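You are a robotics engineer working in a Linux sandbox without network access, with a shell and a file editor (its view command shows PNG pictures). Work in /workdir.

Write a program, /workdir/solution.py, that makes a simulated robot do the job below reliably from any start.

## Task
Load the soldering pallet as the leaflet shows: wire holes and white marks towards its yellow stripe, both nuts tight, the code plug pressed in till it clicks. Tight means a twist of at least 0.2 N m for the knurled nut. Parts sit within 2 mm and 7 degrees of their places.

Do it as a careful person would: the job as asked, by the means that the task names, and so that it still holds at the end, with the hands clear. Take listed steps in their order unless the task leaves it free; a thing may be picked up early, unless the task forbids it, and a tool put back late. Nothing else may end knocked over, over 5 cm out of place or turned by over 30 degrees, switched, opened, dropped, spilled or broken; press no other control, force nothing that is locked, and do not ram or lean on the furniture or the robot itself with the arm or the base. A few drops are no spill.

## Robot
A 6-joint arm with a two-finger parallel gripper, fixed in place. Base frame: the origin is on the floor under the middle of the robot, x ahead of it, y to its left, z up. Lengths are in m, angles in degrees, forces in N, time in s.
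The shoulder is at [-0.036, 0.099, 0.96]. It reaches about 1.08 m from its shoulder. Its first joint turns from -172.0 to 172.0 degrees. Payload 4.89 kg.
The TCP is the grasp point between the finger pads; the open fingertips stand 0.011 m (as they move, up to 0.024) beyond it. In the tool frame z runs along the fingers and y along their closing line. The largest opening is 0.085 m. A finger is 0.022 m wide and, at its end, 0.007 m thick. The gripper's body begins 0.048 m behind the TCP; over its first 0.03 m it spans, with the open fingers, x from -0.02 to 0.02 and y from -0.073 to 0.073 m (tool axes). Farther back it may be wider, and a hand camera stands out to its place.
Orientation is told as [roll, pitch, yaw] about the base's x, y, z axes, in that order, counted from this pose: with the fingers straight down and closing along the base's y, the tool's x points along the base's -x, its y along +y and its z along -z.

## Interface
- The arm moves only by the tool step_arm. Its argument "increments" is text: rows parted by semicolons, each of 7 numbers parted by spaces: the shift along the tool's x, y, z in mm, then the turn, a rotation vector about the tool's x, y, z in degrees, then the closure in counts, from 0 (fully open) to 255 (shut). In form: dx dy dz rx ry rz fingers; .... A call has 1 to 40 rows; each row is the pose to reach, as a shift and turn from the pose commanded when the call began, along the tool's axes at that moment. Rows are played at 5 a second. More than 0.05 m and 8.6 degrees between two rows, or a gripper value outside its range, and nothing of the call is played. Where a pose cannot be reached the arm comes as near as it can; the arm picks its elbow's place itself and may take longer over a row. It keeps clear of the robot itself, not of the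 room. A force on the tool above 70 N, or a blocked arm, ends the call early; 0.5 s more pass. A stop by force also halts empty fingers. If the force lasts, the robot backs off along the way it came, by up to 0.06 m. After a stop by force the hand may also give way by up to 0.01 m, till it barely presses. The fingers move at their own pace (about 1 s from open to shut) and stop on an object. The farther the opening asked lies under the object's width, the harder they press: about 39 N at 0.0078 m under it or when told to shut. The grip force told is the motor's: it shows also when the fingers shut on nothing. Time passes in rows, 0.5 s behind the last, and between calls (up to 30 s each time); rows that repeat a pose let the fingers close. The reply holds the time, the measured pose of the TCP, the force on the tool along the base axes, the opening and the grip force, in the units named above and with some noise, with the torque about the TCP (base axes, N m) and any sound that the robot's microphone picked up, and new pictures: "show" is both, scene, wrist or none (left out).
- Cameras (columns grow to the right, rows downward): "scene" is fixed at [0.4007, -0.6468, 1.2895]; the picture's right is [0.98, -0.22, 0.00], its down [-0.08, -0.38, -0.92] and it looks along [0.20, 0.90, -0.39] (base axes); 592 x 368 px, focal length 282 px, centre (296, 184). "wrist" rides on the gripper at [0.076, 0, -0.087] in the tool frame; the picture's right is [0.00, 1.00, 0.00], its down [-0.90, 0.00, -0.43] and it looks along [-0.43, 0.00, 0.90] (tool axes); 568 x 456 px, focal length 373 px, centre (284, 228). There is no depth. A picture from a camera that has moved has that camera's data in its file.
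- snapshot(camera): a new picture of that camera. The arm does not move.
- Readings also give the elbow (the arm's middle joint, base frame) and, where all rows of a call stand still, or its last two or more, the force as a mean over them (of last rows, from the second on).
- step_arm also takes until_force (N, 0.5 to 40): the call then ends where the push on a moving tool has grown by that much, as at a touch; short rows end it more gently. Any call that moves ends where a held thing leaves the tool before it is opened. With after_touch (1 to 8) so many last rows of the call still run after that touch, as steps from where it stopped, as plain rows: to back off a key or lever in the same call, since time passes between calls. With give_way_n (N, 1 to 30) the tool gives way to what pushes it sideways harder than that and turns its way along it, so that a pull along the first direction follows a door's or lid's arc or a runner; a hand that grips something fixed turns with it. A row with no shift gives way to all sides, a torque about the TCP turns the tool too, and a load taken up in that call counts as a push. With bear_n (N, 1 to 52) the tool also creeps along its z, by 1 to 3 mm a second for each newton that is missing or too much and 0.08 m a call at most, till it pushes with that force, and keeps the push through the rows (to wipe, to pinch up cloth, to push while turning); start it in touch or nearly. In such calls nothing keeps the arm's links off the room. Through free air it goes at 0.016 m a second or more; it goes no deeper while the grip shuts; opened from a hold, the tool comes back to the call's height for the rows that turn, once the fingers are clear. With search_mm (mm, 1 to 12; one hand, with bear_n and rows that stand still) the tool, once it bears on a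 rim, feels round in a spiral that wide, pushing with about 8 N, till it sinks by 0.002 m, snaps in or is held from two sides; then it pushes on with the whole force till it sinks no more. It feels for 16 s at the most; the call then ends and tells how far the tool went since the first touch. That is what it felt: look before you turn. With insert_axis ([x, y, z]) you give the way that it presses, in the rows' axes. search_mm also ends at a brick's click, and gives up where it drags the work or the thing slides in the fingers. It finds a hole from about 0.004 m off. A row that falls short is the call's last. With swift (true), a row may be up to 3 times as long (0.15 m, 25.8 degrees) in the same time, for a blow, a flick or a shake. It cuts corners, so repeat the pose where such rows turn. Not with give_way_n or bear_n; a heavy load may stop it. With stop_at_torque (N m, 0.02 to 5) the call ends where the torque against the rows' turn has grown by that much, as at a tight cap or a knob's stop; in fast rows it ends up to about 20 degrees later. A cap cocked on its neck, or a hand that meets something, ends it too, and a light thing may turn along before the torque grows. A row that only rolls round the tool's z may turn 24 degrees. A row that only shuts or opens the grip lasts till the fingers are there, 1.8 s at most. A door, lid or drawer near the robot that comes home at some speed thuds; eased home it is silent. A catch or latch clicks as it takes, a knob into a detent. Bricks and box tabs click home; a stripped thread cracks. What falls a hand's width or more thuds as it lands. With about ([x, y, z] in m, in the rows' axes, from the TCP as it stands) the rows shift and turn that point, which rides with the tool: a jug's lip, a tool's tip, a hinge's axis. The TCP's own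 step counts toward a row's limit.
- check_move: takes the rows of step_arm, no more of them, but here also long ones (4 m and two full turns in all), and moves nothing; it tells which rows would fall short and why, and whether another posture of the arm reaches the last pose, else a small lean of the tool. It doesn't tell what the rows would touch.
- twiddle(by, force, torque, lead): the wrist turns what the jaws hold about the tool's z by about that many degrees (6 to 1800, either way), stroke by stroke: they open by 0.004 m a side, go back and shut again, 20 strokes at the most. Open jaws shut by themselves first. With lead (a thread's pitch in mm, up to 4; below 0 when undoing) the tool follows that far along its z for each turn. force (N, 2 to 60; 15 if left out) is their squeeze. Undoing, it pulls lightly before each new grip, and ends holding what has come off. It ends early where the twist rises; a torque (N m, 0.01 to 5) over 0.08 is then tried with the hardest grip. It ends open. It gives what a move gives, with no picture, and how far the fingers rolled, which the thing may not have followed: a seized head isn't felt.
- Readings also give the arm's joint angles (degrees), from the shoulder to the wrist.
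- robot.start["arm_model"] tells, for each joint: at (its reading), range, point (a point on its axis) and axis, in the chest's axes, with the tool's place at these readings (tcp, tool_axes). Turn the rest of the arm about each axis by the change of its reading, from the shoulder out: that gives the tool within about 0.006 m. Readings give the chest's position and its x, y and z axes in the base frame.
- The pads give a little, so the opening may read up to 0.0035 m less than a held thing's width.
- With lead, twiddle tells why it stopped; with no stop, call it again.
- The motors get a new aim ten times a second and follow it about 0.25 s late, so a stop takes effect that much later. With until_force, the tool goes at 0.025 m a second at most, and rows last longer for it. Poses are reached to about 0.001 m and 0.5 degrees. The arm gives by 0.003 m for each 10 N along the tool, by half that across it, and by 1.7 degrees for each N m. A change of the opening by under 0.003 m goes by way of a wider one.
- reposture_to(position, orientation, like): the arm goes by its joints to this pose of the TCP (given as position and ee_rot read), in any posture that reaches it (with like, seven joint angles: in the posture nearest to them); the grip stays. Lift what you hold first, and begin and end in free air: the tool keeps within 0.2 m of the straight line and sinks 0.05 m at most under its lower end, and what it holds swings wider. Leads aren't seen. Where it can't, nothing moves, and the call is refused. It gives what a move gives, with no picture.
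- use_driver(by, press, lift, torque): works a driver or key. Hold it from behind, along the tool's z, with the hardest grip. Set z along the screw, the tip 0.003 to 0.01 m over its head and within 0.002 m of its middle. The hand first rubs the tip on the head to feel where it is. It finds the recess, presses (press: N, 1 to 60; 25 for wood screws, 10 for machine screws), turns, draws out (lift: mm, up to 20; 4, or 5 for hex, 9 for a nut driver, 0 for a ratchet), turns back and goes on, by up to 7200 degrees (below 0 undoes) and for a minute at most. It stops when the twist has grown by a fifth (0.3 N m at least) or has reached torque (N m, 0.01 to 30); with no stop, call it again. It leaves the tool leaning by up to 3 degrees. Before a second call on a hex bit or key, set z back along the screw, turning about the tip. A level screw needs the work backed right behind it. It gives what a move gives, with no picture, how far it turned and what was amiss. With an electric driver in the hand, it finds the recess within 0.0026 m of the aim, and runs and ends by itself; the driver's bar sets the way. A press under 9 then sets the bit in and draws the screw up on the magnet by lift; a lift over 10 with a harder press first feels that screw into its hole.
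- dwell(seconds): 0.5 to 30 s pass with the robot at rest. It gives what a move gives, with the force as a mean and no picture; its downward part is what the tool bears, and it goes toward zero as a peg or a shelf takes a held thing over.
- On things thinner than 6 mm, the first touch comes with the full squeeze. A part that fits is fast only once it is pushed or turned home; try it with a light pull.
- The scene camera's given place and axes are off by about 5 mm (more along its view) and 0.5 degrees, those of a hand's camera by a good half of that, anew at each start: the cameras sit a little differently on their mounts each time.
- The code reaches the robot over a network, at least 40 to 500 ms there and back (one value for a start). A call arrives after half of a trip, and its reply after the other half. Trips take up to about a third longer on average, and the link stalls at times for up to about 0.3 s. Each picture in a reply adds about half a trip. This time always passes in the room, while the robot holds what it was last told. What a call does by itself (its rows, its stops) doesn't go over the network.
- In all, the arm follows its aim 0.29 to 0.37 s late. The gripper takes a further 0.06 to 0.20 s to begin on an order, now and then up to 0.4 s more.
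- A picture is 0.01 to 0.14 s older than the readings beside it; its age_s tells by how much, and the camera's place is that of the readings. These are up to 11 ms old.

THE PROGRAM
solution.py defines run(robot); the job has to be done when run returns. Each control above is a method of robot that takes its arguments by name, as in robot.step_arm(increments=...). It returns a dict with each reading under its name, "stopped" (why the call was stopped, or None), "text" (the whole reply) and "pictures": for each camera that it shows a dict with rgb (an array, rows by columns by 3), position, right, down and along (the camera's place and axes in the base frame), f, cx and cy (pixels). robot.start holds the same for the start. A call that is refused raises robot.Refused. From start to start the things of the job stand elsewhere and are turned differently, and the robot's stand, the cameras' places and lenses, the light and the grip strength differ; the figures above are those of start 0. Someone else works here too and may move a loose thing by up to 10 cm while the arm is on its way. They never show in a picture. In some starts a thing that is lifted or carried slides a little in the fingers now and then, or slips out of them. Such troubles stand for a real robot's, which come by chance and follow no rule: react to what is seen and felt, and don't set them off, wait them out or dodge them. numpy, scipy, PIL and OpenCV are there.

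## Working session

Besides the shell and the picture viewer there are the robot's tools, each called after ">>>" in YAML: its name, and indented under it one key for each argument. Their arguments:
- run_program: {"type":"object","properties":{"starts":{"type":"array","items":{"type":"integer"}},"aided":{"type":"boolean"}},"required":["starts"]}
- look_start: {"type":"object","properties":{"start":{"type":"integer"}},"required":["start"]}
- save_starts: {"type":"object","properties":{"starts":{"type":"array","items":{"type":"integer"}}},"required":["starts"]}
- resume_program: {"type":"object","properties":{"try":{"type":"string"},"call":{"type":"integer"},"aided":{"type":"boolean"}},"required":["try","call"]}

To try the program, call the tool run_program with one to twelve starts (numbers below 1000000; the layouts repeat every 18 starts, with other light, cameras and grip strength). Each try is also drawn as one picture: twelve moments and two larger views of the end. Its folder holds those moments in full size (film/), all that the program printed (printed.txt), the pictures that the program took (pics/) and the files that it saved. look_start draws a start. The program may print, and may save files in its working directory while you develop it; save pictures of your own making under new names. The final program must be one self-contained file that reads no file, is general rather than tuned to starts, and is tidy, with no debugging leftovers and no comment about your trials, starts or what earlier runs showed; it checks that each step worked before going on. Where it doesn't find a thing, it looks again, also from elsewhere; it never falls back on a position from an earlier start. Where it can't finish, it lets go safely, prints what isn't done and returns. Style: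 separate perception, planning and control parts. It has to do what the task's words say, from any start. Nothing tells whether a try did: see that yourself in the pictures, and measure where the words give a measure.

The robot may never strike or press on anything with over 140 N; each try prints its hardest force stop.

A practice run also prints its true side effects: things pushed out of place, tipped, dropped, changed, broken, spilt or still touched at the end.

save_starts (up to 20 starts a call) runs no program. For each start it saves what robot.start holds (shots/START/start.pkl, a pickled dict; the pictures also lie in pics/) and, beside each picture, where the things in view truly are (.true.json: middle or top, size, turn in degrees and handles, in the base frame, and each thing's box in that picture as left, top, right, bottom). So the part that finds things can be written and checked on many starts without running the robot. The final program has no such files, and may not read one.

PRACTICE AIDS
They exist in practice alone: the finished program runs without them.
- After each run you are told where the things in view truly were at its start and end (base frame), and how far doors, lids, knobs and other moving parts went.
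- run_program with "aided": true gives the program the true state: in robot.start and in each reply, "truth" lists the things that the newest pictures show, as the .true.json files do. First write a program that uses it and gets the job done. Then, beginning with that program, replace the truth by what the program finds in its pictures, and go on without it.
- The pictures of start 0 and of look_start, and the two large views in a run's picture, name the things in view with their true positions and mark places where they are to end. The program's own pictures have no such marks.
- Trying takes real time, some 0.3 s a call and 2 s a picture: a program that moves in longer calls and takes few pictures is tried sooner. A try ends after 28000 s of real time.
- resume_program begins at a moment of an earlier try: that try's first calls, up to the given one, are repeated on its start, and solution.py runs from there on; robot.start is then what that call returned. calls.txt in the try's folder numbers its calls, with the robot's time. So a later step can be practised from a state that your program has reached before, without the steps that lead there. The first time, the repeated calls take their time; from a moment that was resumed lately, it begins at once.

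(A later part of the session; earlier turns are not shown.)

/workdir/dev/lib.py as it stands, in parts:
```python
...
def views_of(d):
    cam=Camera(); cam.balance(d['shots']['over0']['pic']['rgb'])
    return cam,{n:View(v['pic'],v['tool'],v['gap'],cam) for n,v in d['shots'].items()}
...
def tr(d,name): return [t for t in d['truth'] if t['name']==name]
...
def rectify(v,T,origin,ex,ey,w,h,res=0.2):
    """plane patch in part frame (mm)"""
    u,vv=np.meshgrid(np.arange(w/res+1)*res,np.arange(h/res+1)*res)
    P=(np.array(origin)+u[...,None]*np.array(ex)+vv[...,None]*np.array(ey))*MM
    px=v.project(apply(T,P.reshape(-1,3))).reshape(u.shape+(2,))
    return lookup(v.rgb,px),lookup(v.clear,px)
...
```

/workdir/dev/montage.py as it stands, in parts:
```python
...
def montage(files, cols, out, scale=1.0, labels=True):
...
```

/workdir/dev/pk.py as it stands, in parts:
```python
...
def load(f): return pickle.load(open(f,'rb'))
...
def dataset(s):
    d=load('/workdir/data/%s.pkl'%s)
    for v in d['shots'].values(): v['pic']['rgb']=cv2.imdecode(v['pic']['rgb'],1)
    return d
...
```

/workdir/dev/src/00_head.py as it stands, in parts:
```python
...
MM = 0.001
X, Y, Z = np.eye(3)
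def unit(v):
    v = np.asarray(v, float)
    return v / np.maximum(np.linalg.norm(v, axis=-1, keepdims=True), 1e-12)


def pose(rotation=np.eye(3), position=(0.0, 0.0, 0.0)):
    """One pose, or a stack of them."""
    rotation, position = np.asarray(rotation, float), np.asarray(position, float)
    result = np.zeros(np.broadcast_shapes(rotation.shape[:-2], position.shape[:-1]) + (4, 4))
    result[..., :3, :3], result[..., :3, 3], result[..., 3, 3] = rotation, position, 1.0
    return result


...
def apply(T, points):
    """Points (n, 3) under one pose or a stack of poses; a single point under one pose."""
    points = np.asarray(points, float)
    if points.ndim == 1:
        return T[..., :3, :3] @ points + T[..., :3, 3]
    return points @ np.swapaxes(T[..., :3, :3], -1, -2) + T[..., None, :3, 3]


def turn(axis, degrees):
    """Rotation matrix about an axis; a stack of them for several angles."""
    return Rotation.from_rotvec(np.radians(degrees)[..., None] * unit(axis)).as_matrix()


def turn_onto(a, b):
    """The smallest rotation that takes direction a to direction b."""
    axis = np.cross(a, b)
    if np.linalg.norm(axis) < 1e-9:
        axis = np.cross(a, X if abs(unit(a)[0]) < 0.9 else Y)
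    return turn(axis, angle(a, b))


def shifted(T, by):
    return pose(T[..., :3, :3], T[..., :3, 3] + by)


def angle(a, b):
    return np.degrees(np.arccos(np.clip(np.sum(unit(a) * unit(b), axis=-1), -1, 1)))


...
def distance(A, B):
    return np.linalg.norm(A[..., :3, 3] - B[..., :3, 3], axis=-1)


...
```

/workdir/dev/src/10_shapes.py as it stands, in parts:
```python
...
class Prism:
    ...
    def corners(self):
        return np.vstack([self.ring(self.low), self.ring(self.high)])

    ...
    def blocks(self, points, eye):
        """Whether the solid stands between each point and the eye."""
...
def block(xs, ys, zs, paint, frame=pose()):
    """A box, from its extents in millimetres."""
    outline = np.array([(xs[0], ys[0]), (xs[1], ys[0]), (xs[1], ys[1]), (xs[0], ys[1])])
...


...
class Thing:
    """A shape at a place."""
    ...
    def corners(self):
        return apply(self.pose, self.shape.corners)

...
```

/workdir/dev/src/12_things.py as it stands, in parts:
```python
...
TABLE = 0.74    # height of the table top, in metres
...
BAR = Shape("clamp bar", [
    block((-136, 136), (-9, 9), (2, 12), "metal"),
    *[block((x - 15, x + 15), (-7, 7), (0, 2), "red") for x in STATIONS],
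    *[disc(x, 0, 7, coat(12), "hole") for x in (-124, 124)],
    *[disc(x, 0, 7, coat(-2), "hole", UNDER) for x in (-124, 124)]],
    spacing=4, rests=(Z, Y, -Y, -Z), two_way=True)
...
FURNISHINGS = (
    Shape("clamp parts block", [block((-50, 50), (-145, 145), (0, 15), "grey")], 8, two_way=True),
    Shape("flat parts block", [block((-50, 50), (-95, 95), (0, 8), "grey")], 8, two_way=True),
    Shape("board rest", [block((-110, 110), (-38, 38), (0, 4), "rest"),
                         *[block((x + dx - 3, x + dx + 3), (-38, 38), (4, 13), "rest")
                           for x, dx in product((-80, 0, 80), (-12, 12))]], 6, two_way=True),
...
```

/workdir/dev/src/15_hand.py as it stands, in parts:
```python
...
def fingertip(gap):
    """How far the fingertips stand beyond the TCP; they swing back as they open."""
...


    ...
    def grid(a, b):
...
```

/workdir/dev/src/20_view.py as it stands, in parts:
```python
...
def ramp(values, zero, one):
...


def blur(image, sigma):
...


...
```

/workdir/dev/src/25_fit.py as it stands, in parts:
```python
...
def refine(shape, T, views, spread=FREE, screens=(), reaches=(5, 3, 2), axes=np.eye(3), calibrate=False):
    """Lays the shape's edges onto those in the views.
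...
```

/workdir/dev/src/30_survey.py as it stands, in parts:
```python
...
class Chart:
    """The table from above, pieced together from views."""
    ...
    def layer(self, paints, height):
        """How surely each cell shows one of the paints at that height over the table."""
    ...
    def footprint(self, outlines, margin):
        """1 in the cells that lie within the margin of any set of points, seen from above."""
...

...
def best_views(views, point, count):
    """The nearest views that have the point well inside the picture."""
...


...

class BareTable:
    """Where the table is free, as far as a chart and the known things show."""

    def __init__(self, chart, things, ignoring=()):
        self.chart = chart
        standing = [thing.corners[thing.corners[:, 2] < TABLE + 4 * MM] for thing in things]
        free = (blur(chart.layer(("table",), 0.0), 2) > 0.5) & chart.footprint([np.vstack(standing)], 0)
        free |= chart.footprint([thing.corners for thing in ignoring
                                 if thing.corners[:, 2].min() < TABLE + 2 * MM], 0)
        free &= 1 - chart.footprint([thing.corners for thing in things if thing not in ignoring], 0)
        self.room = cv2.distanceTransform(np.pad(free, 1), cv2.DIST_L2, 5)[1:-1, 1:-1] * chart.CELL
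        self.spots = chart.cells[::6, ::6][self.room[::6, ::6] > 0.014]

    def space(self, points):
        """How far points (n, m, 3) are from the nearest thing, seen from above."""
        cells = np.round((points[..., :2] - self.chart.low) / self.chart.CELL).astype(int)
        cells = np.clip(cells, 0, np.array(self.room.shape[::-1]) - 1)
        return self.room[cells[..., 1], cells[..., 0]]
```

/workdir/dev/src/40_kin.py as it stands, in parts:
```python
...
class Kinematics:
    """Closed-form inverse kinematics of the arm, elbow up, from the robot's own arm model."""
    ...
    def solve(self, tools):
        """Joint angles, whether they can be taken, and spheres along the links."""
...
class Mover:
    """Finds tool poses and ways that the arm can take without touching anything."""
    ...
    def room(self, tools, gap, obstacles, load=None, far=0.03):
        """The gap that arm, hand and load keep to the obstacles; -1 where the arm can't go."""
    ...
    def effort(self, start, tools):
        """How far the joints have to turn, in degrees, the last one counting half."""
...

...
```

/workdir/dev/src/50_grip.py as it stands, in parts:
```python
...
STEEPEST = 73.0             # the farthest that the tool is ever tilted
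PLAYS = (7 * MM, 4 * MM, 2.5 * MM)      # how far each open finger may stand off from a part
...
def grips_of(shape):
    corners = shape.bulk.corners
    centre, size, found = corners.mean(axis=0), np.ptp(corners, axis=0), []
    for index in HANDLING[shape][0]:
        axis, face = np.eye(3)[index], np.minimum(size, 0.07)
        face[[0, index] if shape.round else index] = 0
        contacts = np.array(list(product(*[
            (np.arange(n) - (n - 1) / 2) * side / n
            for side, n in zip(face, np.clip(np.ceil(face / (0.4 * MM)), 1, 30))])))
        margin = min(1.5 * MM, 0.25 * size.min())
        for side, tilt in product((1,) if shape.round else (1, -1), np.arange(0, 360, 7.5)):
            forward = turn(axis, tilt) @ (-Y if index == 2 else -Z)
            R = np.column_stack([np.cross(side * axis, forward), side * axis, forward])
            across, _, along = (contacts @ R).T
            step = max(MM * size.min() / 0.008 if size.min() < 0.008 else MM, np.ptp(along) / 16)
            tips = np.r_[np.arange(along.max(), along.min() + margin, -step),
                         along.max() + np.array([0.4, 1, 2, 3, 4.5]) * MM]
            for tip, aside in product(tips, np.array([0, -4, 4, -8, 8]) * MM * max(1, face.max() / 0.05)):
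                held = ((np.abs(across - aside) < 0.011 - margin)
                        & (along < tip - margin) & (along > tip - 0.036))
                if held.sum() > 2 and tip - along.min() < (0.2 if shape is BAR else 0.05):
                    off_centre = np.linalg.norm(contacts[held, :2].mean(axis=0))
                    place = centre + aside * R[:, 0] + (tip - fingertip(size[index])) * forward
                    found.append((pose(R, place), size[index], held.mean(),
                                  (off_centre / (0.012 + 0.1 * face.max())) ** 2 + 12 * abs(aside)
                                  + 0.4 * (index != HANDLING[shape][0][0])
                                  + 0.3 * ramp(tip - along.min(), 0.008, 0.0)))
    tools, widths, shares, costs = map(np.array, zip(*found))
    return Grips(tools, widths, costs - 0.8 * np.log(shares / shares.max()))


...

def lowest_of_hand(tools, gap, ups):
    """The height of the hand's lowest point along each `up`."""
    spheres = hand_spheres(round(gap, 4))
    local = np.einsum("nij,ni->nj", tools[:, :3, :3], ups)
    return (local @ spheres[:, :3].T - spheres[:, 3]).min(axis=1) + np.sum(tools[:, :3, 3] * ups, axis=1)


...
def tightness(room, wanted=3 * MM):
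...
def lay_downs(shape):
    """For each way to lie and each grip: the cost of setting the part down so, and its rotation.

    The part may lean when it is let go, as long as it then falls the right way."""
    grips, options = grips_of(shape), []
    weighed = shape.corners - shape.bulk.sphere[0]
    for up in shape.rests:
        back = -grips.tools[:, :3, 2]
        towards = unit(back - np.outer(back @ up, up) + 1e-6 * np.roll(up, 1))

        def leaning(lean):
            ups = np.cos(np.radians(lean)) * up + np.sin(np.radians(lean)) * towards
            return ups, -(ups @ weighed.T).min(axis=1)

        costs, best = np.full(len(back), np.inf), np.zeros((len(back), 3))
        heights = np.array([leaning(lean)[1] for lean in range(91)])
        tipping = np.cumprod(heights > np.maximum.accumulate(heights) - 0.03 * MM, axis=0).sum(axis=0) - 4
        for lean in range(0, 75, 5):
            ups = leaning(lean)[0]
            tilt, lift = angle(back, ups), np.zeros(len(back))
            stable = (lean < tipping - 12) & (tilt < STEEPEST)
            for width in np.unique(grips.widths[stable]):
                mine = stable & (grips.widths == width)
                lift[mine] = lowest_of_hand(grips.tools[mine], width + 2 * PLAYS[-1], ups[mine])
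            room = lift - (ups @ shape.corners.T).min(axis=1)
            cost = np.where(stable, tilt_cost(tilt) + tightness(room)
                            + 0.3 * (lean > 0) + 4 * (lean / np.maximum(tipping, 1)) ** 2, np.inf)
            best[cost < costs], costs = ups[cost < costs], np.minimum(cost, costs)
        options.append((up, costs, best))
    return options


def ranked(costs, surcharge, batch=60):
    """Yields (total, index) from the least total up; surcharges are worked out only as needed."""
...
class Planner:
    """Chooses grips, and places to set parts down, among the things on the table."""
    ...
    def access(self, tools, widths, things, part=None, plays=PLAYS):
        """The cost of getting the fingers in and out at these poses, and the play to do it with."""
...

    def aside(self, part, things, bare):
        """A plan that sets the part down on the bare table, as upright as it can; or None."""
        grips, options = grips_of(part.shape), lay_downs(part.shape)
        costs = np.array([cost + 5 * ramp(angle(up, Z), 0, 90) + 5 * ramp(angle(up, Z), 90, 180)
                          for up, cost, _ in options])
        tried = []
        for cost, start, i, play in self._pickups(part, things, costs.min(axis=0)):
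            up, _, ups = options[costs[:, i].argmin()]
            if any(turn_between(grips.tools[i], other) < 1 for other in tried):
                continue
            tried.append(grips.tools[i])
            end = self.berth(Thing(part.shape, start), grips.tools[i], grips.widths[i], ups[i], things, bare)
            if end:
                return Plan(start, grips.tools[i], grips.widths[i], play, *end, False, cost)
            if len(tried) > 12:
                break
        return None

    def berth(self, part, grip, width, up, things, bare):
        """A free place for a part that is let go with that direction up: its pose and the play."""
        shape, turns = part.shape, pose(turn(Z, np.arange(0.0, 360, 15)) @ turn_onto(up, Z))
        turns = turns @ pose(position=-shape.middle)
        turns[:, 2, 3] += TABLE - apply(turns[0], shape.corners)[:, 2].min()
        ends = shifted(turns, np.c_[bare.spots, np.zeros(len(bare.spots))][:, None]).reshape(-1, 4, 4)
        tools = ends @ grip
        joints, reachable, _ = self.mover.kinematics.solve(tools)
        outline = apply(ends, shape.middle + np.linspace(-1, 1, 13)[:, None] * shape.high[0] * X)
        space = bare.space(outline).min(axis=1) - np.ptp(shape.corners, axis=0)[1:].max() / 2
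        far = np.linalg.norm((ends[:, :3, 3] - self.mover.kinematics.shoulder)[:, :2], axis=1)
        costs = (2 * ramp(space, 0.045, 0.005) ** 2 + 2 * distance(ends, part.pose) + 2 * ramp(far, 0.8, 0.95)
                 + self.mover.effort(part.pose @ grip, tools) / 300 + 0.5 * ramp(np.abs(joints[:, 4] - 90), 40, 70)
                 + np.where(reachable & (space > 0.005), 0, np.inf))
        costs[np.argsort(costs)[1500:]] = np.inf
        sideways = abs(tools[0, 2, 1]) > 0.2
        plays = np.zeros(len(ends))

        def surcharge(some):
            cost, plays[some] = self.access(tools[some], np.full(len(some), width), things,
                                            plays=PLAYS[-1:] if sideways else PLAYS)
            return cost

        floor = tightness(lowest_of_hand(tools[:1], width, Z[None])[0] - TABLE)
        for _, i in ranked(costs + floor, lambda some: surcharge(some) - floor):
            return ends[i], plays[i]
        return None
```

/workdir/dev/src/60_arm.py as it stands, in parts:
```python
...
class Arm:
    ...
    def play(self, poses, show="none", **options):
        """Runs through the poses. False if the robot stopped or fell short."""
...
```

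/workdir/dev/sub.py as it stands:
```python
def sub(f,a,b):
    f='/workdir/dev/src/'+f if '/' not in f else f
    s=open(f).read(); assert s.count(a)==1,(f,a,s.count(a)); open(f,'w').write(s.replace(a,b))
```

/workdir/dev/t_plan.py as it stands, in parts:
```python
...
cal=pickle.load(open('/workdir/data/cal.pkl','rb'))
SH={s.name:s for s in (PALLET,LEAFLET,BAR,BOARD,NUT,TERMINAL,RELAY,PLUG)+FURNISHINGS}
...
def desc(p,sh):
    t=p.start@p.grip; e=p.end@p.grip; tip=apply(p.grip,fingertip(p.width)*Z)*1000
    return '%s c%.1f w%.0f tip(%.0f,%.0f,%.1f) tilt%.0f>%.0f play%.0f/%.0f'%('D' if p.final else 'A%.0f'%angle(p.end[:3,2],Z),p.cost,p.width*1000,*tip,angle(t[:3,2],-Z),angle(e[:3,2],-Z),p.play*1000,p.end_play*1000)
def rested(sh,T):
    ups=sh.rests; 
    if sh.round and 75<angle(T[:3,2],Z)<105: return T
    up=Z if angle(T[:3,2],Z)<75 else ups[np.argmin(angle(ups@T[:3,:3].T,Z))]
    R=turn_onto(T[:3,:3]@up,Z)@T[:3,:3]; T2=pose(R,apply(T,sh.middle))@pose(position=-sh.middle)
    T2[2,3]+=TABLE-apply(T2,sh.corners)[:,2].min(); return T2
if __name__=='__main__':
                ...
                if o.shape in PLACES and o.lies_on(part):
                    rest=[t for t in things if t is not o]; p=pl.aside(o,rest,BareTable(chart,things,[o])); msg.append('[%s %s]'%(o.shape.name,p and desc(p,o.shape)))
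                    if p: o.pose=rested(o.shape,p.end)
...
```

View /workdir/view/a.png

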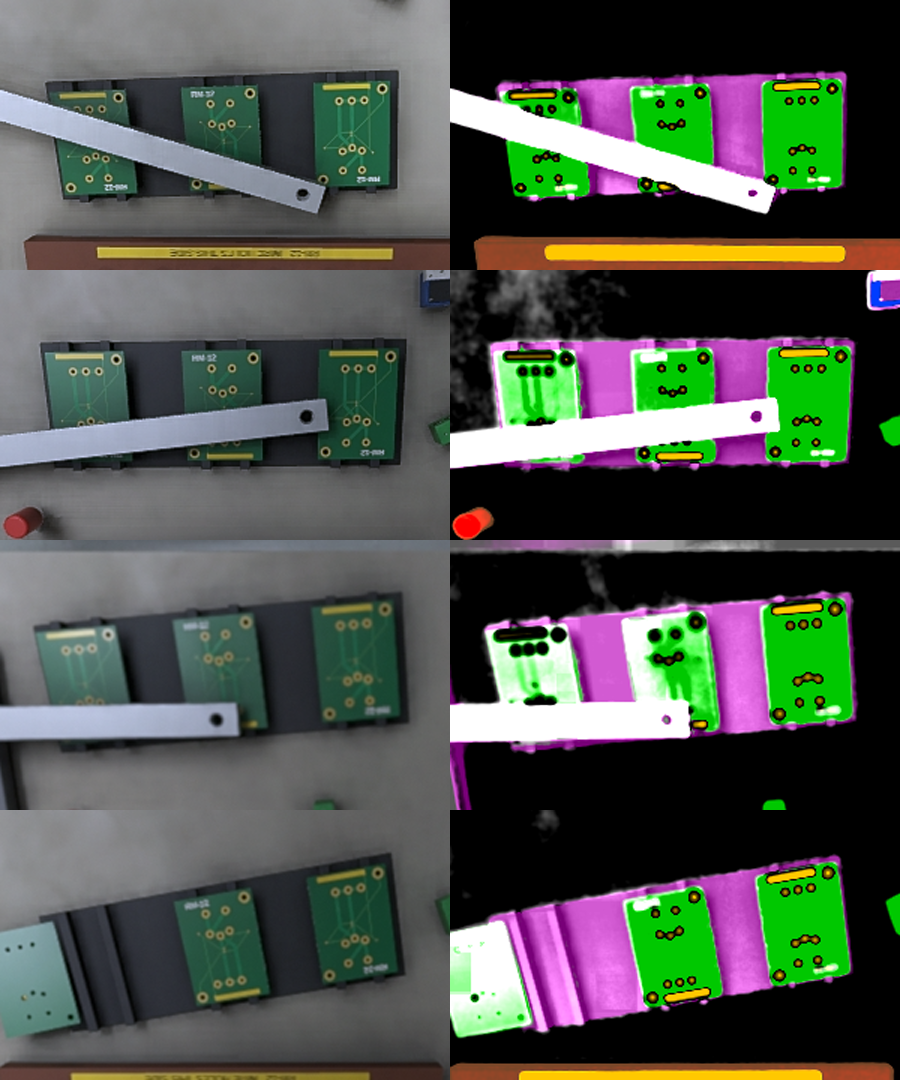

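```bash
cd /workdir; export OMP_NUM_THREADS=1 OPENBLAS_NUM_THREADS=1
python - <<'E'
import sys; sys.path.insert(0,'dev')
from sub import sub
sub('50_grip.py','''        towards = unit(back - np.outer(back @ up, up) + 1e-6 * np.roll(up, 1))
''','''        sides = np.array([side for side in BOX_RESTS if abs(side @ up) < 0.5])
        towards = sides[np.argmax(back @ sides.T, axis=1)]
''')
sub('50_grip.py','''        outline = apply(ends, shape.middle + np.linspace(-1, 1, 13)[:, None] * shape.high[0] * X)
        space = bare.space(outline).min(axis=1) - np.ptp(shape.corners, axis=0)[1:].max() / 2
''','''        along = np.linspace(-1, 1, 21) * (shape.high[0] if shape is BAR else 0)
        needed = (shape.high[1] if shape is BAR else shape.radius) + 0.006 + 0.012 * (np.abs(along) < 0.02)
        space = (bare.space(apply(ends, shape.middle + np.outer(along, X))) - needed).min(axis=1)
''')
sub('50_grip.py','ramp(space, 0.045, 0.005) ** 2','ramp(space, 0.025, 0) ** 2')
sub('50_grip.py','(space > 0.005)','(space > 0)')
E
cat > /tmp/d.py <<'E'
import sys; sys.path.insert(0,'/workdir/dev')
from t_plan import *
ims=[]
for s in (25,19,27,30,34,17,33,21):
    d=dataset(s); P=cal[s][1]; cam,V=views_of(d); cam.mount=cal[s][0]
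    chart=Chart([V[n] for n in V if n.startswith('surv')],P[:2,3]+[-.3,-.56],P[:2,3]+[.2,.4])
    things=[Thing(SH[n],T) for n,T in pickle.load(open('/workdir/data/world_%d.pkl'%s,'rb'))]
    pl=Planner(Mover(Kinematics(d['start'])),[])
    part=[t for t in things if t.shape is BAR][0]; rest=[t for t in things if t is not part]
    b=BareTable(chart,things,[part]); t0=time.time(); p=pl.aside(part,rest,b); print(s,p and desc(p,BAR),time.time()-t0)
    im=cv2.applyColorMap(np.clip(b.room*3000,0,255).astype(np.uint8),cv2.COLORMAP_VIRIDIS)
    for t in things+([Thing(BAR,p.end)] if p else []): cv2.polylines(im,[cv2.convexHull(((t.corners[:,:2]-chart.low)/chart.CELL).astype(np.int32))],True,(0,0,255) if t in things else (255,255,255))
    ims.append(im)
montage(ims,4,'/workdir/view/a.png')
E
python /tmp/d.py
```

```text
25 A45 c4.7 w10 tip(-7,2,7.0) tilt52>56 play7/2 1.9671685695648193
19 A45 c4.7 w10 tip(7,-1,7.0) tilt45>60 play7/2 0.23521995544433594
27 A0 c1.2 w18 tip(0,0,4.2) tilt6>0 play7/4 0.6564526557922363
30 A0 c1.3 w18 tip(0,0,4.2) tilt5>0 play7/7 0.7290337085723877
34 A0 c0.9 w18 tip(-6,0,2.2) tilt2>0 play7/7 0.20256924629211426
17 A0 c2.4 w18 tip(0,0,2.2) tilt65>0 play7/7 0.18615365028381348
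33 A0 c1.1 w18 tip(0,0,4.2) tilt4>0 play7/7 0.288515567779541
21 A0 c1.1 w18 tip(0,0,3.2) tilt4>0 play4/7 0.8875758647918701
```

View /workdir/view/a.png

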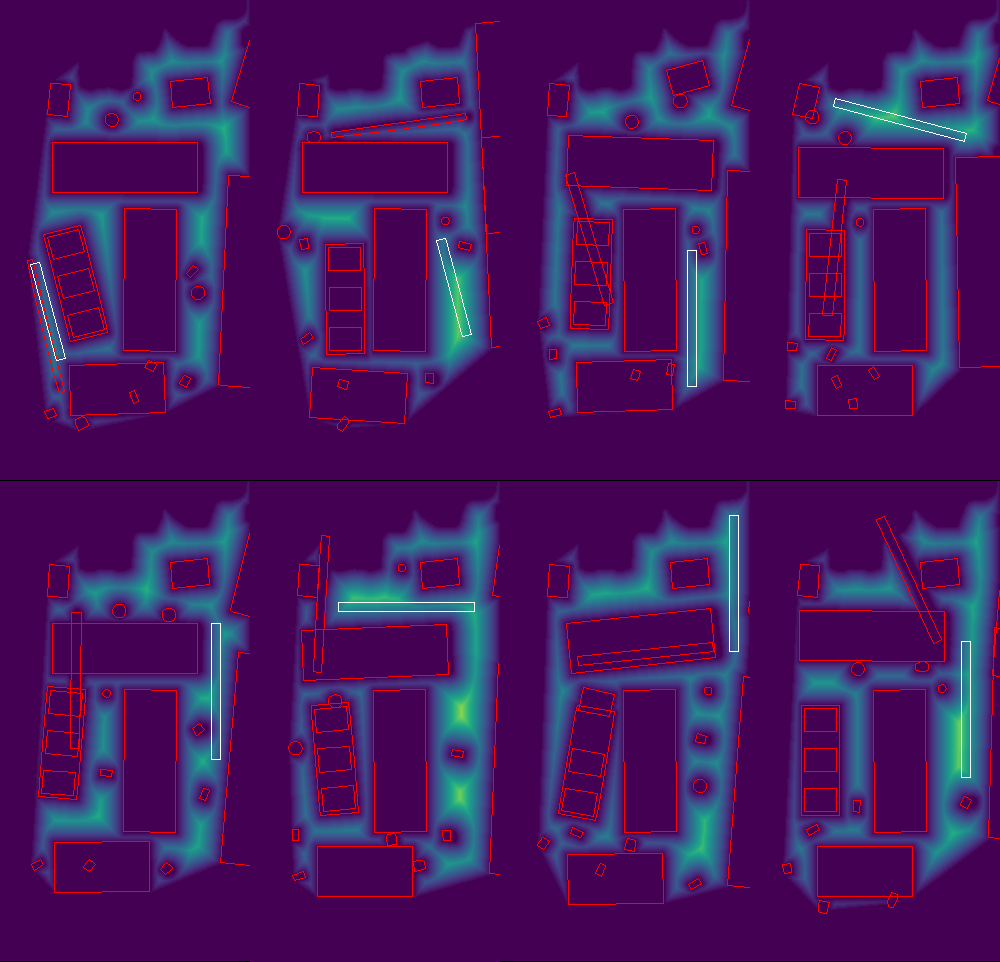

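```bash
cd /workdir; export OMP_NUM_THREADS=1 OPENBLAS_NUM_THREADS=1
cat > /tmp/d.py <<'E'
import sys; sys.path.insert(0,'/workdir/dev')
from t_plan import *
ims=[]
for s in (19,25,17):
    d=dataset(s); P=cal[s][1]; cam,V=views_of(d); cam.mount=cal[s][0]
    W=dict(pickle.load(open('/workdir/data/world_%d.pkl'%s,'rb')))
    vs=[V[n] for n in V if n.startswith('bar')]
    f=refine(BAR,W['clamp bar'],vs); T=f.pose; print(s,f.edges,apply(T,BAR.corners)[:,2].min(),T[:3,:3].round(2)[2],tr(d,'clamp bar')[0]['size'])
    v=min(vs,key=lambda v:angle(v.eye-T[:3,3],-T[:3,2]))
    im,_=rectify(v,T,(-140,-14,0.5),(1,0,0),(0,1,0),280,28,0.25); ims.append(grid(im,-140,-14,.25,10))
    up=np.sign(T[2,1]); v=min(vs,key=lambda v:angle(v.eye-T[:3,3],up*T[:3,1]))
    im,_=rectify(v,T,(-140,9*up,-8),(1,0,0),(0,0,1),280,28,0.25); ims.append(grid(im,-140,-8,.25,10))
for s in (25,34):
    d=dataset(s); cam,V=views_of(d); cam.mount=cal[s][0]; T=dict(pickle.load(open('/workdir/data/world_%d.pkl'%s,'rb')))['clamp parts block']
    v=best_views([V[n] for n in V if n.startswith('surv')],T[:3,3],1)[0]
    im,_=rectify(v,T,(-56,-150,15),(0,1,0),(1,0,0),300,112,0.5); im=grid(im,-150,-56,.5,20); ims.append(im)
ims=ims[:6]+[np.hstack(ims[6:])[:,:1121]]
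cv2.imwrite('/workdir/view/a.png',np.vstack(ims))
E
python /tmp/d.py
```

```text
19 0.6785548153723653 0.7393514458002458 [ 0.   -1.    0.04] [0.272, 0.018, 0.012]
25 0.7383641105422183 0.7394491573996903 [0.   1.   0.03] [0.272, 0.018, 0.012]
17 0.7592373664963161 0.739811091594097 [-0.08 -0.89  0.44] [0.272, 0.018, 0.012]
```

View /workdir/view/a.png

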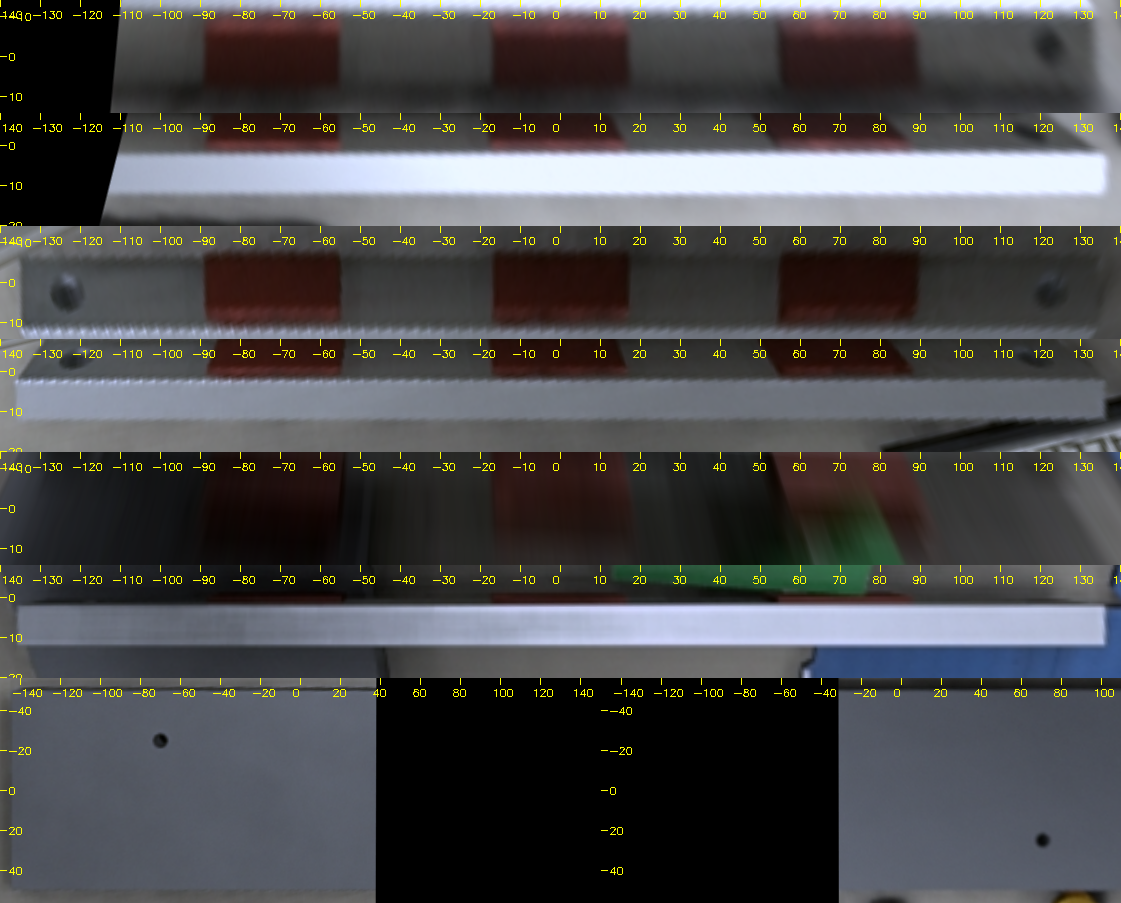

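```bash
cd /workdir; export OMP_NUM_THREADS=1 OPENBLAS_NUM_THREADS=1
python - <<'E'
import sys; sys.path.insert(0,'dev')
from sub import sub
sub('12_things.py','block((x - 15, x + 15), (-7, 7), (0, 2), "red")','block((x - 17, x + 17), (-8, 8), (0, 2), "red")')
sub('50_grip.py','''        axis, face = np.eye(3)[index], np.minimum(size, 0.07)
''','''        axis, face, width = np.eye(3)[index], np.minimum(size, 0.07), (shape.high - shape.low)[index]
''')
sub('50_grip.py','''                    place = centre + aside * R[:, 0] + (tip - fingertip(size[index])) * forward
                    found.append((pose(R, place), size[index], held.mean(),
''','''                    place = centre + aside * R[:, 0] + (tip - fingertip(width)) * forward
                    place[index] = shape.middle[index]
                    found.append((pose(R, place), width, held.mean(),
''')
sub('50_grip.py','''RISES =''','''LEAST_PLAY = 1.5 * MM       # the same when a part is let go with one finger under it
RISES =''')
sub('50_grip.py','.sum(axis=0) - 4\n','.sum(axis=0) - 5\n')
sub('50_grip.py','(lean < tipping - 12)','(lean < tipping - 6)')
sub('50_grip.py','width + 2 * PLAYS[-1], ups[mine])','width + 2 * LEAST_PLAY, ups[mine])')
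sub('50_grip.py','def aside(self, part, things, bare):','def aside(self, part, things, surfaces):')
sub('50_grip.py','sets the part down on the bare table,','sets the part down on a free surface,')
sub('50_grip.py','ups[i], things, bare)','ups[i], things, surfaces)')
s=open('dev/src/50_grip.py').read()
s=s[:s.index('    def berth')]+'''    def berth(self, part, grip, width, up, things, surfaces):
        """A free place for a part that is let go with that direction up: its pose and the play."""
        shape = part.shape
        turns = pose(turn(Z, np.arange(0.0, 360, 15)) @ turn_onto(up, Z)) @ pose(position=-shape.middle)
        turns[:, 2, 3] -= apply(turns[0], shape.corners)[:, 2].min()
        along = np.linspace(-1, 1, 21) * shape.high[0] if shape is BAR else np.zeros(1)
        needed = (shape.high[1] if shape is BAR else shape.radius) + 0.006 + 0.012 * (np.abs(along) < 0.02)
        ends, spare = [], []
        for surface in surfaces:
            ends.append(shifted(turns, surface.spots[:, None]).reshape(-1, 4, 4))
            spare.append((surface.space(apply(ends[-1], shape.middle + np.outer(along, X))) - needed).min(axis=1))
        ends, spare = np.concatenate(ends)[np.concatenate(spare) > 0], np.concatenate(spare)
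        tools = ends @ grip
        if not len(tools):
            return None
        joints, reachable, _ = self.mover.kinematics.solve(tools)
        far = np.linalg.norm((ends[:, :3, 3] - self.mover.kinematics.shoulder)[:, :2], axis=1)
        costs = (2 * ramp(spare[spare > 0], 0.025, 0) ** 2 + 2 * distance(ends, part.pose)
                 + 2 * ramp(far, 0.8, 0.95) + 0.5 * ramp(np.abs(joints[:, 4] - 90), 40, 70)
                 + self.mover.effort(part.pose @ grip, tools) / 300 + np.where(reachable, 0, np.inf))
        costs[np.argsort(costs)[1500:]] = np.inf
        plays, choices = np.zeros(len(ends)), (LEAST_PLAY,) if abs(tools[0, 2, 1]) > 0.2 else PLAYS
        least = tightness(lowest_of_hand((turns @ grip)[:1], width, Z[None])[0])

        def surcharge(some):
            cost, plays[some] = self.access(tools[some], np.full(len(some), width), things, plays=choices)
            return cost - least

        for _, i in ranked(costs, surcharge):
            return ends[i], plays[i]
        return None


'''
open('dev/src/50_grip.py','w').write(s)
s=open('dev/src/30_survey.py').read()
s=s[:s.index('class BareTable')]+'''class Surface:
    """A level surface that parts may be set down on, from a mask of its free cells."""

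    def __init__(self, chart, free, height):
        self.chart = chart
        self.room = cv2.distanceTransform(np.pad(free, 1), cv2.DIST_L2, 5)[1:-1, 1:-1] * chart.CELL
        spots = chart.cells[::5, ::5][self.room[::5, ::5] > 0.025]
        self.spots = np.c_[spots, np.full(len(spots), height)]

    def space(self, points):
        """How far points are from the nearest thing, seen from above."""
        cells = np.round((points[..., :2] - self.chart.low) / self.chart.CELL).astype(int)
        cells = np.clip(cells, 0, np.array(self.room.shape[::-1]) - 1)
        return self.room[cells[..., 1], cells[..., 0]]


def free_surfaces(chart, things):
    """The bare table between the things, and the free tops of the two blocks."""
    standing = np.vstack([thing.corners[thing.corners[:, 2] < TABLE + 4 * MM] for thing in things])
    levels = [(TABLE, (blur(chart.layer(("table",), 0.0), 2) > 0.5) & chart.footprint([standing], 0))]
    levels += [(thing.corners[:, 2].max(), chart.footprint([thing.corners], 12 * MM))
               for thing in things if thing.shape in FURNISHINGS[:2]]
    return [Surface(chart, free & (1 - chart.footprint(
        [thing.corners for thing in things if thing.corners[:, 2].max() > height + 0.5 * MM], 0)), height)
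        for height, free in levels]


'''
open('dev/src/30_survey.py','w').write(s)
s=open('dev/t_plan.py').read()
s=s.replace('BareTable(chart,things,[o])','free_surfaces(chart,rest)').replace('BareTable(chart,things,[part])','free_surfaces(chart,rest)')
s=s.replace("T2[2,3]+=TABLE-apply","T2[2,3]+=apply(T,sh.corners)[:,2].min()-apply").replace("'A%.0f'%angle(p.end[:3,2],Z)","'A%.0f@%.0f'%(angle(p.end[:3,2],Z),(apply(p.end,sh.corners)[:,2].min()-TABLE)*1000)")
open('dev/t_plan.py','w').write(s)
E
(python dev/t_plan.py 18 19 20 21 25 > /tmp/s1.txt 2>&1 &  python dev/t_plan.py 27 30 14 33 34 17 > /tmp/s2.txt 2>&1; wait); tail -qn +7 /tmp/s1.txt /tmp/s2.txt | sed 's/| D c[01].*play7.4//'
```

```text
--- 18 0
  board t1 D c2.0 w46 tip(0,0,-4.3) tilt1>0 play7/4 8.8s
  board t1 [knurled nut A0@0 c0.2 w26 tip(-1,0,4.7) tilt4>8 play7/7]  3.6s
  nut t176 A95@0 c8.6 w26 tip(-5,0,2.9) tilt41>40 play7/7 | A20@0 c1.5 w26 tip(-5,0,11.1) tilt28>48 play7/7  3.9s
--- 19 1
  terminal t27 (4.1) | A0@15 c1.1 w23 tip(0,-1,6.1) tilt23>15 play7/7  4.7s
  bar t91 A45@15 c4.6 w12 tip(7,-1,6.0) tilt45>60 play7/2  1.6s
--- 20 2
  relay t89 A20@8 c2.8 w19 tip(3,-0,11.5) tilt14>55 play7/7  2.1s
  board t37 [knurled nut A0@8 c0.7 w26 tip(-4,0,4.6) tilt36>0 play7/7] | D c2.2 w64 tip(-3,0,-1.8) tilt22>15 play7/4 8.0s
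--- 21 3
  terminal t33 A0@8 c1.9 w23 tip(0,-3,10.7) tilt37>38 play7/7  1.7s
  relay t90 A20@8 c2.6 w19 tip(-4,-0,11.2) tilt15>55 play7/7  1.3s
  nut t68 A0@15 c1.2 w26 tip(-8,0,12.5) tilt16>52 play7/7  4.2s
--- 25 7
  terminal t91 A15@8 c4.2 w23 tip(0,6,3.4) tilt53>23 play2/7  2.6s
  bar t93 A45@15 c4.6 w12 tip(-7,2,6.0) tilt52>56 play7/2  1.6s
--- 27 9
  board t0 [clamp bar A0@15 c1.2 w18 tip(0,0,4.2) tilt6>0 play7/7]  2.5s
  nut t178 A90@0 c8.6 w26 tip(-5,0,2.6) tilt50>38 play7/7 | A20@0 c1.5 w26 tip(-3,0,6.2) tilt45>25 play7/7  1.2s
--- 30 12
  board t0 [clamp bar A0@0 c1.3 w18 tip(0,0,4.2) tilt5>0 play7/7]  2.4s
--- 14 14
  terminal t90 A15@8 c4.1 w23 tip(0,4,6.6) tilt38>38 play2/7  3.5s
  terminal t88 A15@8 c3.7 w23 tip(0,4,6.6) tilt35>38 play7/7  3.1s
  terminal t91 A15@8 c5.4 w23 tip(0,7,4.4) tilt46>30 play2/7  2.6s
--- 33 15
  relay t90 A20@8 c2.9 w19 tip(0,-0,8.2) tilt23>48 play7/7  2.6s
  board t170 A70@8 c6.4 w64 tip(-0,0,-3.9) tilt54>50 play4/7 | D c2.8 w46 tip(0,0,0.6) tilt0>0 play7/4 9.1s
--- 34 16
  board t1 [clamp bar A0@15 c0.9 w18 tip(-6,0,2.2) tilt2>0 play7/7]  1.6s
--- 17 17
  relay t91 A90@15 c6.3 w19 tip(0,-0,17.0) tilt21>22 play7/7 | A15@15 c2.8 w19 tip(-1,-0,8.8) tilt30>45 play7/7  4.7s
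  relay t90 A20@0 c4.2 w19 tip(1,-0,8.5) tilt15>55 play7/7  2.9s
  relay t1 D c2.5 w19 tip(-1,-0,10.5) tilt15>15 play7/4 0.8s
  board t0 D c3.2 w64 tip(-4,0,1.1) tilt15>15 play7/4 10.1s
  bar t65 D c3.2 w18 tip(0,0,6.2) tilt65>0 play7/4 2.0s
```

```bash
cd /workdir; export OMP_NUM_THREADS=1 OPENBLAS_NUM_THREADS=1
python - <<'E'
import sys; sys.path.insert(0,'dev')
from sub import sub
sub('50_grip.py','''            stable = (lean < tipping - 6) & (tilt < STEEPEST)
''','''            fall = heights[lean] - heights[0]
            stable = (lean < tipping - 6) & (tilt < STEEPEST) & (fall < (0.03 if shape is BOARD else 0.008))
''')
E
python dev/t_plan.py 19 25 | tail -n +7 | sed 's/| D c[01].*play7.4//'; sed -n '/^@lru_cache/,/^def ranked/p' dev/src/50_grip.py | tail -42
```

```text
--- 19 1
  terminal t27 (4.1) | A0@15 c1.1 w23 tip(0,-1,6.1) tilt23>15 play7/7  4.6s
  bar t91 A90@15 c6.2 w12 tip(0,5,6.0) tilt1>0 play7/7 | A90@15 c6.3 w12 tip(0,4,6.0) tilt0>0 play7/7 | A90@15 c6.3 w12 tip(0,4,6.0) tilt0>0 play7/7 | A90@15 c6.3 w12 tip(0,4,6.0) tilt0>0 play7/7 1.5s
--- 25 7
  terminal t91 A15@8 c4.2 w23 tip(0,6,3.4) tilt53>23 play2/7  2.5s
  bar t93 A90@15 c6.2 w12 tip(0,-5,6.0) tilt3>0 play7/7 | A90@15 c6.3 w12 tip(0,-4,6.0) tilt0>0 play7/7 | A90@15 c6.3 w12 tip(0,-4,6.0) tilt0>0 play7/7 | A90@15 c6.3 w12 tip(0,-4,6.0) tilt0>0 play7/7 1.3s


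def tightness(room, wanted=3 * MM):
    return np.where(room > 0.15 * MM, 1.5 * ramp(room, wanted, 0) ** 2, np.inf)


@lru_cache
def lay_downs(shape):
    """For each way to lie and each grip: the cost of setting the part down so, and its rotation.

    The part may lean when it is let go, as long as it then falls the right way."""
    grips, options = grips_of(shape), []
    weighed = shape.corners - shape.bulk.sphere[0]
    for up in shape.rests:
        back = -grips.tools[:, :3, 2]
        sides = np.array([side for side in BOX_RESTS if abs(side @ up) < 0.5])
        towards = sides[np.argmax(back @ sides.T, axis=1)]

        def leaning(lean):
            ups = np.cos(np.radians(lean)) * up + np.sin(np.radians(lean)) * towards
            return ups, -(ups @ weighed.T).min(axis=1)

        costs, best = np.full(len(back), np.inf), np.zeros((len(back), 3))
        heights = np.array([leaning(lean)[1] for lean in range(91)])
        tipping = np.cumprod(heights > np.maximum.accumulate(heights) - 0.03 * MM, axis=0).sum(axis=0) - 5
        for lean in range(0, 75, 5):
            ups = leaning(lean)[0]
            tilt, lift = angle(back, ups), np.zeros(len(back))
            fall = heights[lean] - heights[0]
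            stable = (lean < tipping - 6) & (tilt < STEEPEST) & (fall < (0.03 if shape is BOARD else 0.008))
            for width in np.unique(grips.widths[stable]):
                mine = stable & (grips.widths == width)
                lift[mine] = lowest_of_hand(grips.tools[mine], width + 2 * LEAST_PLAY, ups[mine])
            room = lift - (ups @ shape.corners.T).min(axis=1)
            cost = np.where(stable, tilt_cost(tilt) + tightness(room)
                            + 0.3 * (lean > 0) + 4 * (lean / np.maximum(tipping, 1)) ** 2, np.inf)
            best[cost < costs], costs = ups[cost < costs], np.minimum(cost, costs)
        options.append((up, costs, best))
    return options


def ranked(costs, surcharge, batch=60):
```

```bash
cd /workdir; export OMP_NUM_THREADS=1 OPENBLAS_NUM_THREADS=1
python - <<'E'
import sys; sys.path.insert(0,'dev')
from sub import sub
sub('50_grip.py','LEAST_PLAY = 1.5 * MM       # the same when a part is let go with one finger under it\n','')
sub('50_grip.py','width + 2 * LEAST_PLAY, ups[mine])','width + 2 * PLAYS[-1], ups[mine])')
sub('50_grip.py','''    The part may lean when it is let go, as long as it then falls the right way."""''','''    The part may lean when it is let go, as long as it then falls the right way. It may lean
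    farther where the upper finger can pull it over."""''')
sub('50_grip.py','''        for lean in range(0, 75, 5):
''','''        tipping += 15 * (np.abs(np.sum(towards * grips.tools[:, :3, 1], axis=1)) > 0.9) * (shape is BAR)
        for lean in range(0, 75, 5):
''')
sub('50_grip.py','cost + 5 * ramp(angle(up, Z), 0, 90) + 5 * ramp(angle(up, Z), 90, 180)\n                          for up, cost, _ in options]','cost + angle(up, Z) / 12 for up, cost, _ in options]')
sub('50_grip.py','''        plays, choices = np.zeros(len(ends)), (LEAST_PLAY,) if abs(tools[0, 2, 1]) > 0.2 else PLAYS
''','''        plays, drags = np.zeros(len(ends)), drag_out(tools)
''')
sub('50_grip.py','''            cost, plays[some] = self.access(tools[some], np.full(len(some), width), things, plays=choices)
            return cost - least
''','''            widths = np.full(len(some), width)
            cost, plays[some] = self.access(tools[some], widths, things, plays=PLAYS[-1:] if drags.any() else PLAYS)
            for share in (0.5, 1.0) if drags.any() else ():
                cost = np.maximum(cost, self.access(shifted(tools[some], share * drags[some]),
                                                    widths, things, plays=PLAYS[-1:])[0])
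            return cost - least
''')
sub('50_grip.py','''def lowest_of_hand''','''def drag_out(tools):
    """The level move that draws a finger out from under a part that has been let go."""
    closing = tools[..., :3, 1]
    return -0.035 * unit(closing * [1, 1, 0]) * np.sign(closing[..., 2:]) * (np.abs(closing[..., 2:]) > 0.25)


def lowest_of_hand''')
E
python dev/t_plan.py 19 25 18| tail -n +7 | sed 's/| D c[01].*play7.4//'
grep -h -A14 'twiddle' runs/006_start13/printed.txt | head -40; cat dev/build.sh; ls runs | tail -3
```

```text
--- 19 1
  terminal t27 (4.1) | A0@15 c1.1 w23 tip(0,-1,6.1) tilt23>15 play7/7  4.9s
  bar t91 A40@15 c7.9 w12 tip(0,7,6.0) tilt1>50 play7/2  1.5s
--- 25 7
  terminal t91 A15@8 c4.2 w23 tip(0,6,3.4) tilt53>23 play2/7  2.4s
  bar t93 A40@15 c7.9 w12 tip(0,7,6.0) tilt3>50 play7/2  1.7s
--- 18 0
  board t1 D c2.0 w46 tip(0,0,-4.3) tilt1>0 play7/4 8.2s
  board t1 [knurled nut A0@0 c0.2 w26 tip(-1,0,4.7) tilt4>8 play7/7]  3.8s
  nut t176 A95@0 c11.1 w26 tip(-5,0,2.9) tilt41>40 play7/7 | A15@0 c1.5 w26 tip(-5,0,11.1) tilt28>52 play7/7  4.1s
#!/bin/bash
cd /workdir; cat dev/src/*.py "$@" > solution.py; python3 -c "import ast;ast.parse(open('solution.py').read())"
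010_start31
010_start33
010_start34
```

```bash
cd /workdir; export OMP_NUM_THREADS=1 OPENBLAS_NUM_THREADS=1
python - <<'E'
import sys; sys.path.insert(0,'dev')
from sub import sub
sub('50_grip.py','''        tipping += 15 * (np.abs(np.sum(towards * grips.tools[:, :3, 1], axis=1)) > 0.9) * (shape is BAR)
''','''        tipping += 15 * (shape is BAR) * (np.abs(grips.tools[:, :3, 1] @ up) > 0.9)
''')
E
python dev/t_plan.py 19 25 | tail -n +7 | sed 's/| D c[01].*play7.4//'
cat runs/006_start13/calls.txt | tail -8 | cut -c1-300; tail -25 runs/006_start13/printed.txt | cut -c1-420; python - <<'E'
import pickle
s=pickle.load(open('/workdir/shots/0/start.pkl','rb')); print({k:(v if k not in('pictures','arm_model','text') else '...') for k,v in s.items()})
E
```

```text
--- 19 1
  terminal t27 (4.1) | A0@15 c1.1 w23 tip(0,-1,6.1) tilt23>15 play7/7  4.5s
  bar t91 A50@15 c5.5 w12 tip(-0,-3,6.0) tilt1>40 play7/2  1.6s
--- 25 7
  terminal t91 A15@8 c4.2 w23 tip(0,6,3.4) tilt53>23 play2/7  2.9s
  bar t93 A50@15 c5.5 w12 tip(0,3,6.0) tilt3>40 play7/2  1.4s
341 532.7 s step_arm
342 532.9 s snapshot
343 536.0 s step_arm
344 536.2 s snapshot
345 540.4 s step_arm
346 542.1 s step_arm
347 543.3 s step_arm
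348 543.5 s snapshot
 search [ 0.2 -2.7  6.8] [1.1, 0.1, 8.6] 
b1 gap 0.0462 21.6 [0.4851 0.385  0.7679]
STOP stopped in row 4: the force on the tool changed by as much as was asked; the commanded pose now lies on the row's line, as far along as the tool got
b1 [-0.4 -0.8 10.3] [0.7, 0.4, -1.4]
 search [-2.  -2.2  6.6] [0.1, -3.1, 9.1] 
b2 gap 0.0459 21.9 [0.4846 0.3054 0.7679]
STOP stopped in row 8: the force on the tool changed by as much as was asked; the commanded pose now lies on the row's line, as far along as the tool got
b2 [-0.4 -0.7  0.6] [-0.1, -0.4, 1.0]
bar gap 0.0181 17.1 [0.5829 0.1934 0.7835]
STOP stopped in row 13: the force on the tool changed by as much as was asked; the commanded pose now lies on the row's line, as far along as the tool got
bar [-0.2 -0.6  4.2] [-0.2, -0.2, 0.5]
 search [-4.1  1.1 -5.7] [0.5, -0.3, 0.7] 
n0 gap 0.0262 21.3 [0.545  0.3659 0.7677]
n0 [-0.3 -0.3 -3.5] [0.1, 0.1, 0.0]
 [0.6193 0.5088 0.8113] [0.2, -0.1, 60.0] 0.0 448.9
 [0.6193 0.5088 0.8113] [0.2, -0.1, 60.0] 0.0 451.6
 [0.6194 0.5088 0.8113] [0.2, -0.1, 60.0] 0.0 454.2
n1 gap 0.0259 21.3 [0.489  0.0629 0.7676]
n1 [-1.1 -0.2 -3.9] [0.8, 0.6, 0.1]
 [0.6187 0.2612 0.811 ] [0.0, -0.2, 40.1] 0.0 502.6
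 [0.6187 0.2612 0.8109] [0.0, -0.2, 40.1] 0.0 505.3
 [0.6187 0.2612 0.811 ] [0.0, -0.2, 40.1] 0.0 507.9
p gap 0.0148 13.5 [0.4026 0.2151 0.783 ]
p [-0.4 -1.  -2.8] [-0.6, 0.1, 0.3]
 [0.6634 0.2625 0.7786]
{'stopped': None, 'text': '...', 'clock': 0.0, 'position': [0.3314, 0.4515, 1.0182], 'ee_rot': [0.0, 0.1, 0.0], 'wrist_force': [-0.4, 0.0, 0.3], 'wrist_torque': [0.0, -0.03, -0.02], 'finger_gap': 0.0854, 'grip_force': 0.1, 'joint angles': [44.2, 5.1, 0.0, 103.2, 108.2, 90.0, 44.2], 'elbow': [0.0833, 0.0288, 1.3816], 'chest position': [-0.0001, -0.0, 0.96], 'chest axes': [[1.0, 0.0, 0.0], [0.0, 1.0, 0.0], [0.0, 0.0, 1.0]], 'pictures': '...', 'arm_model': '...'}
```

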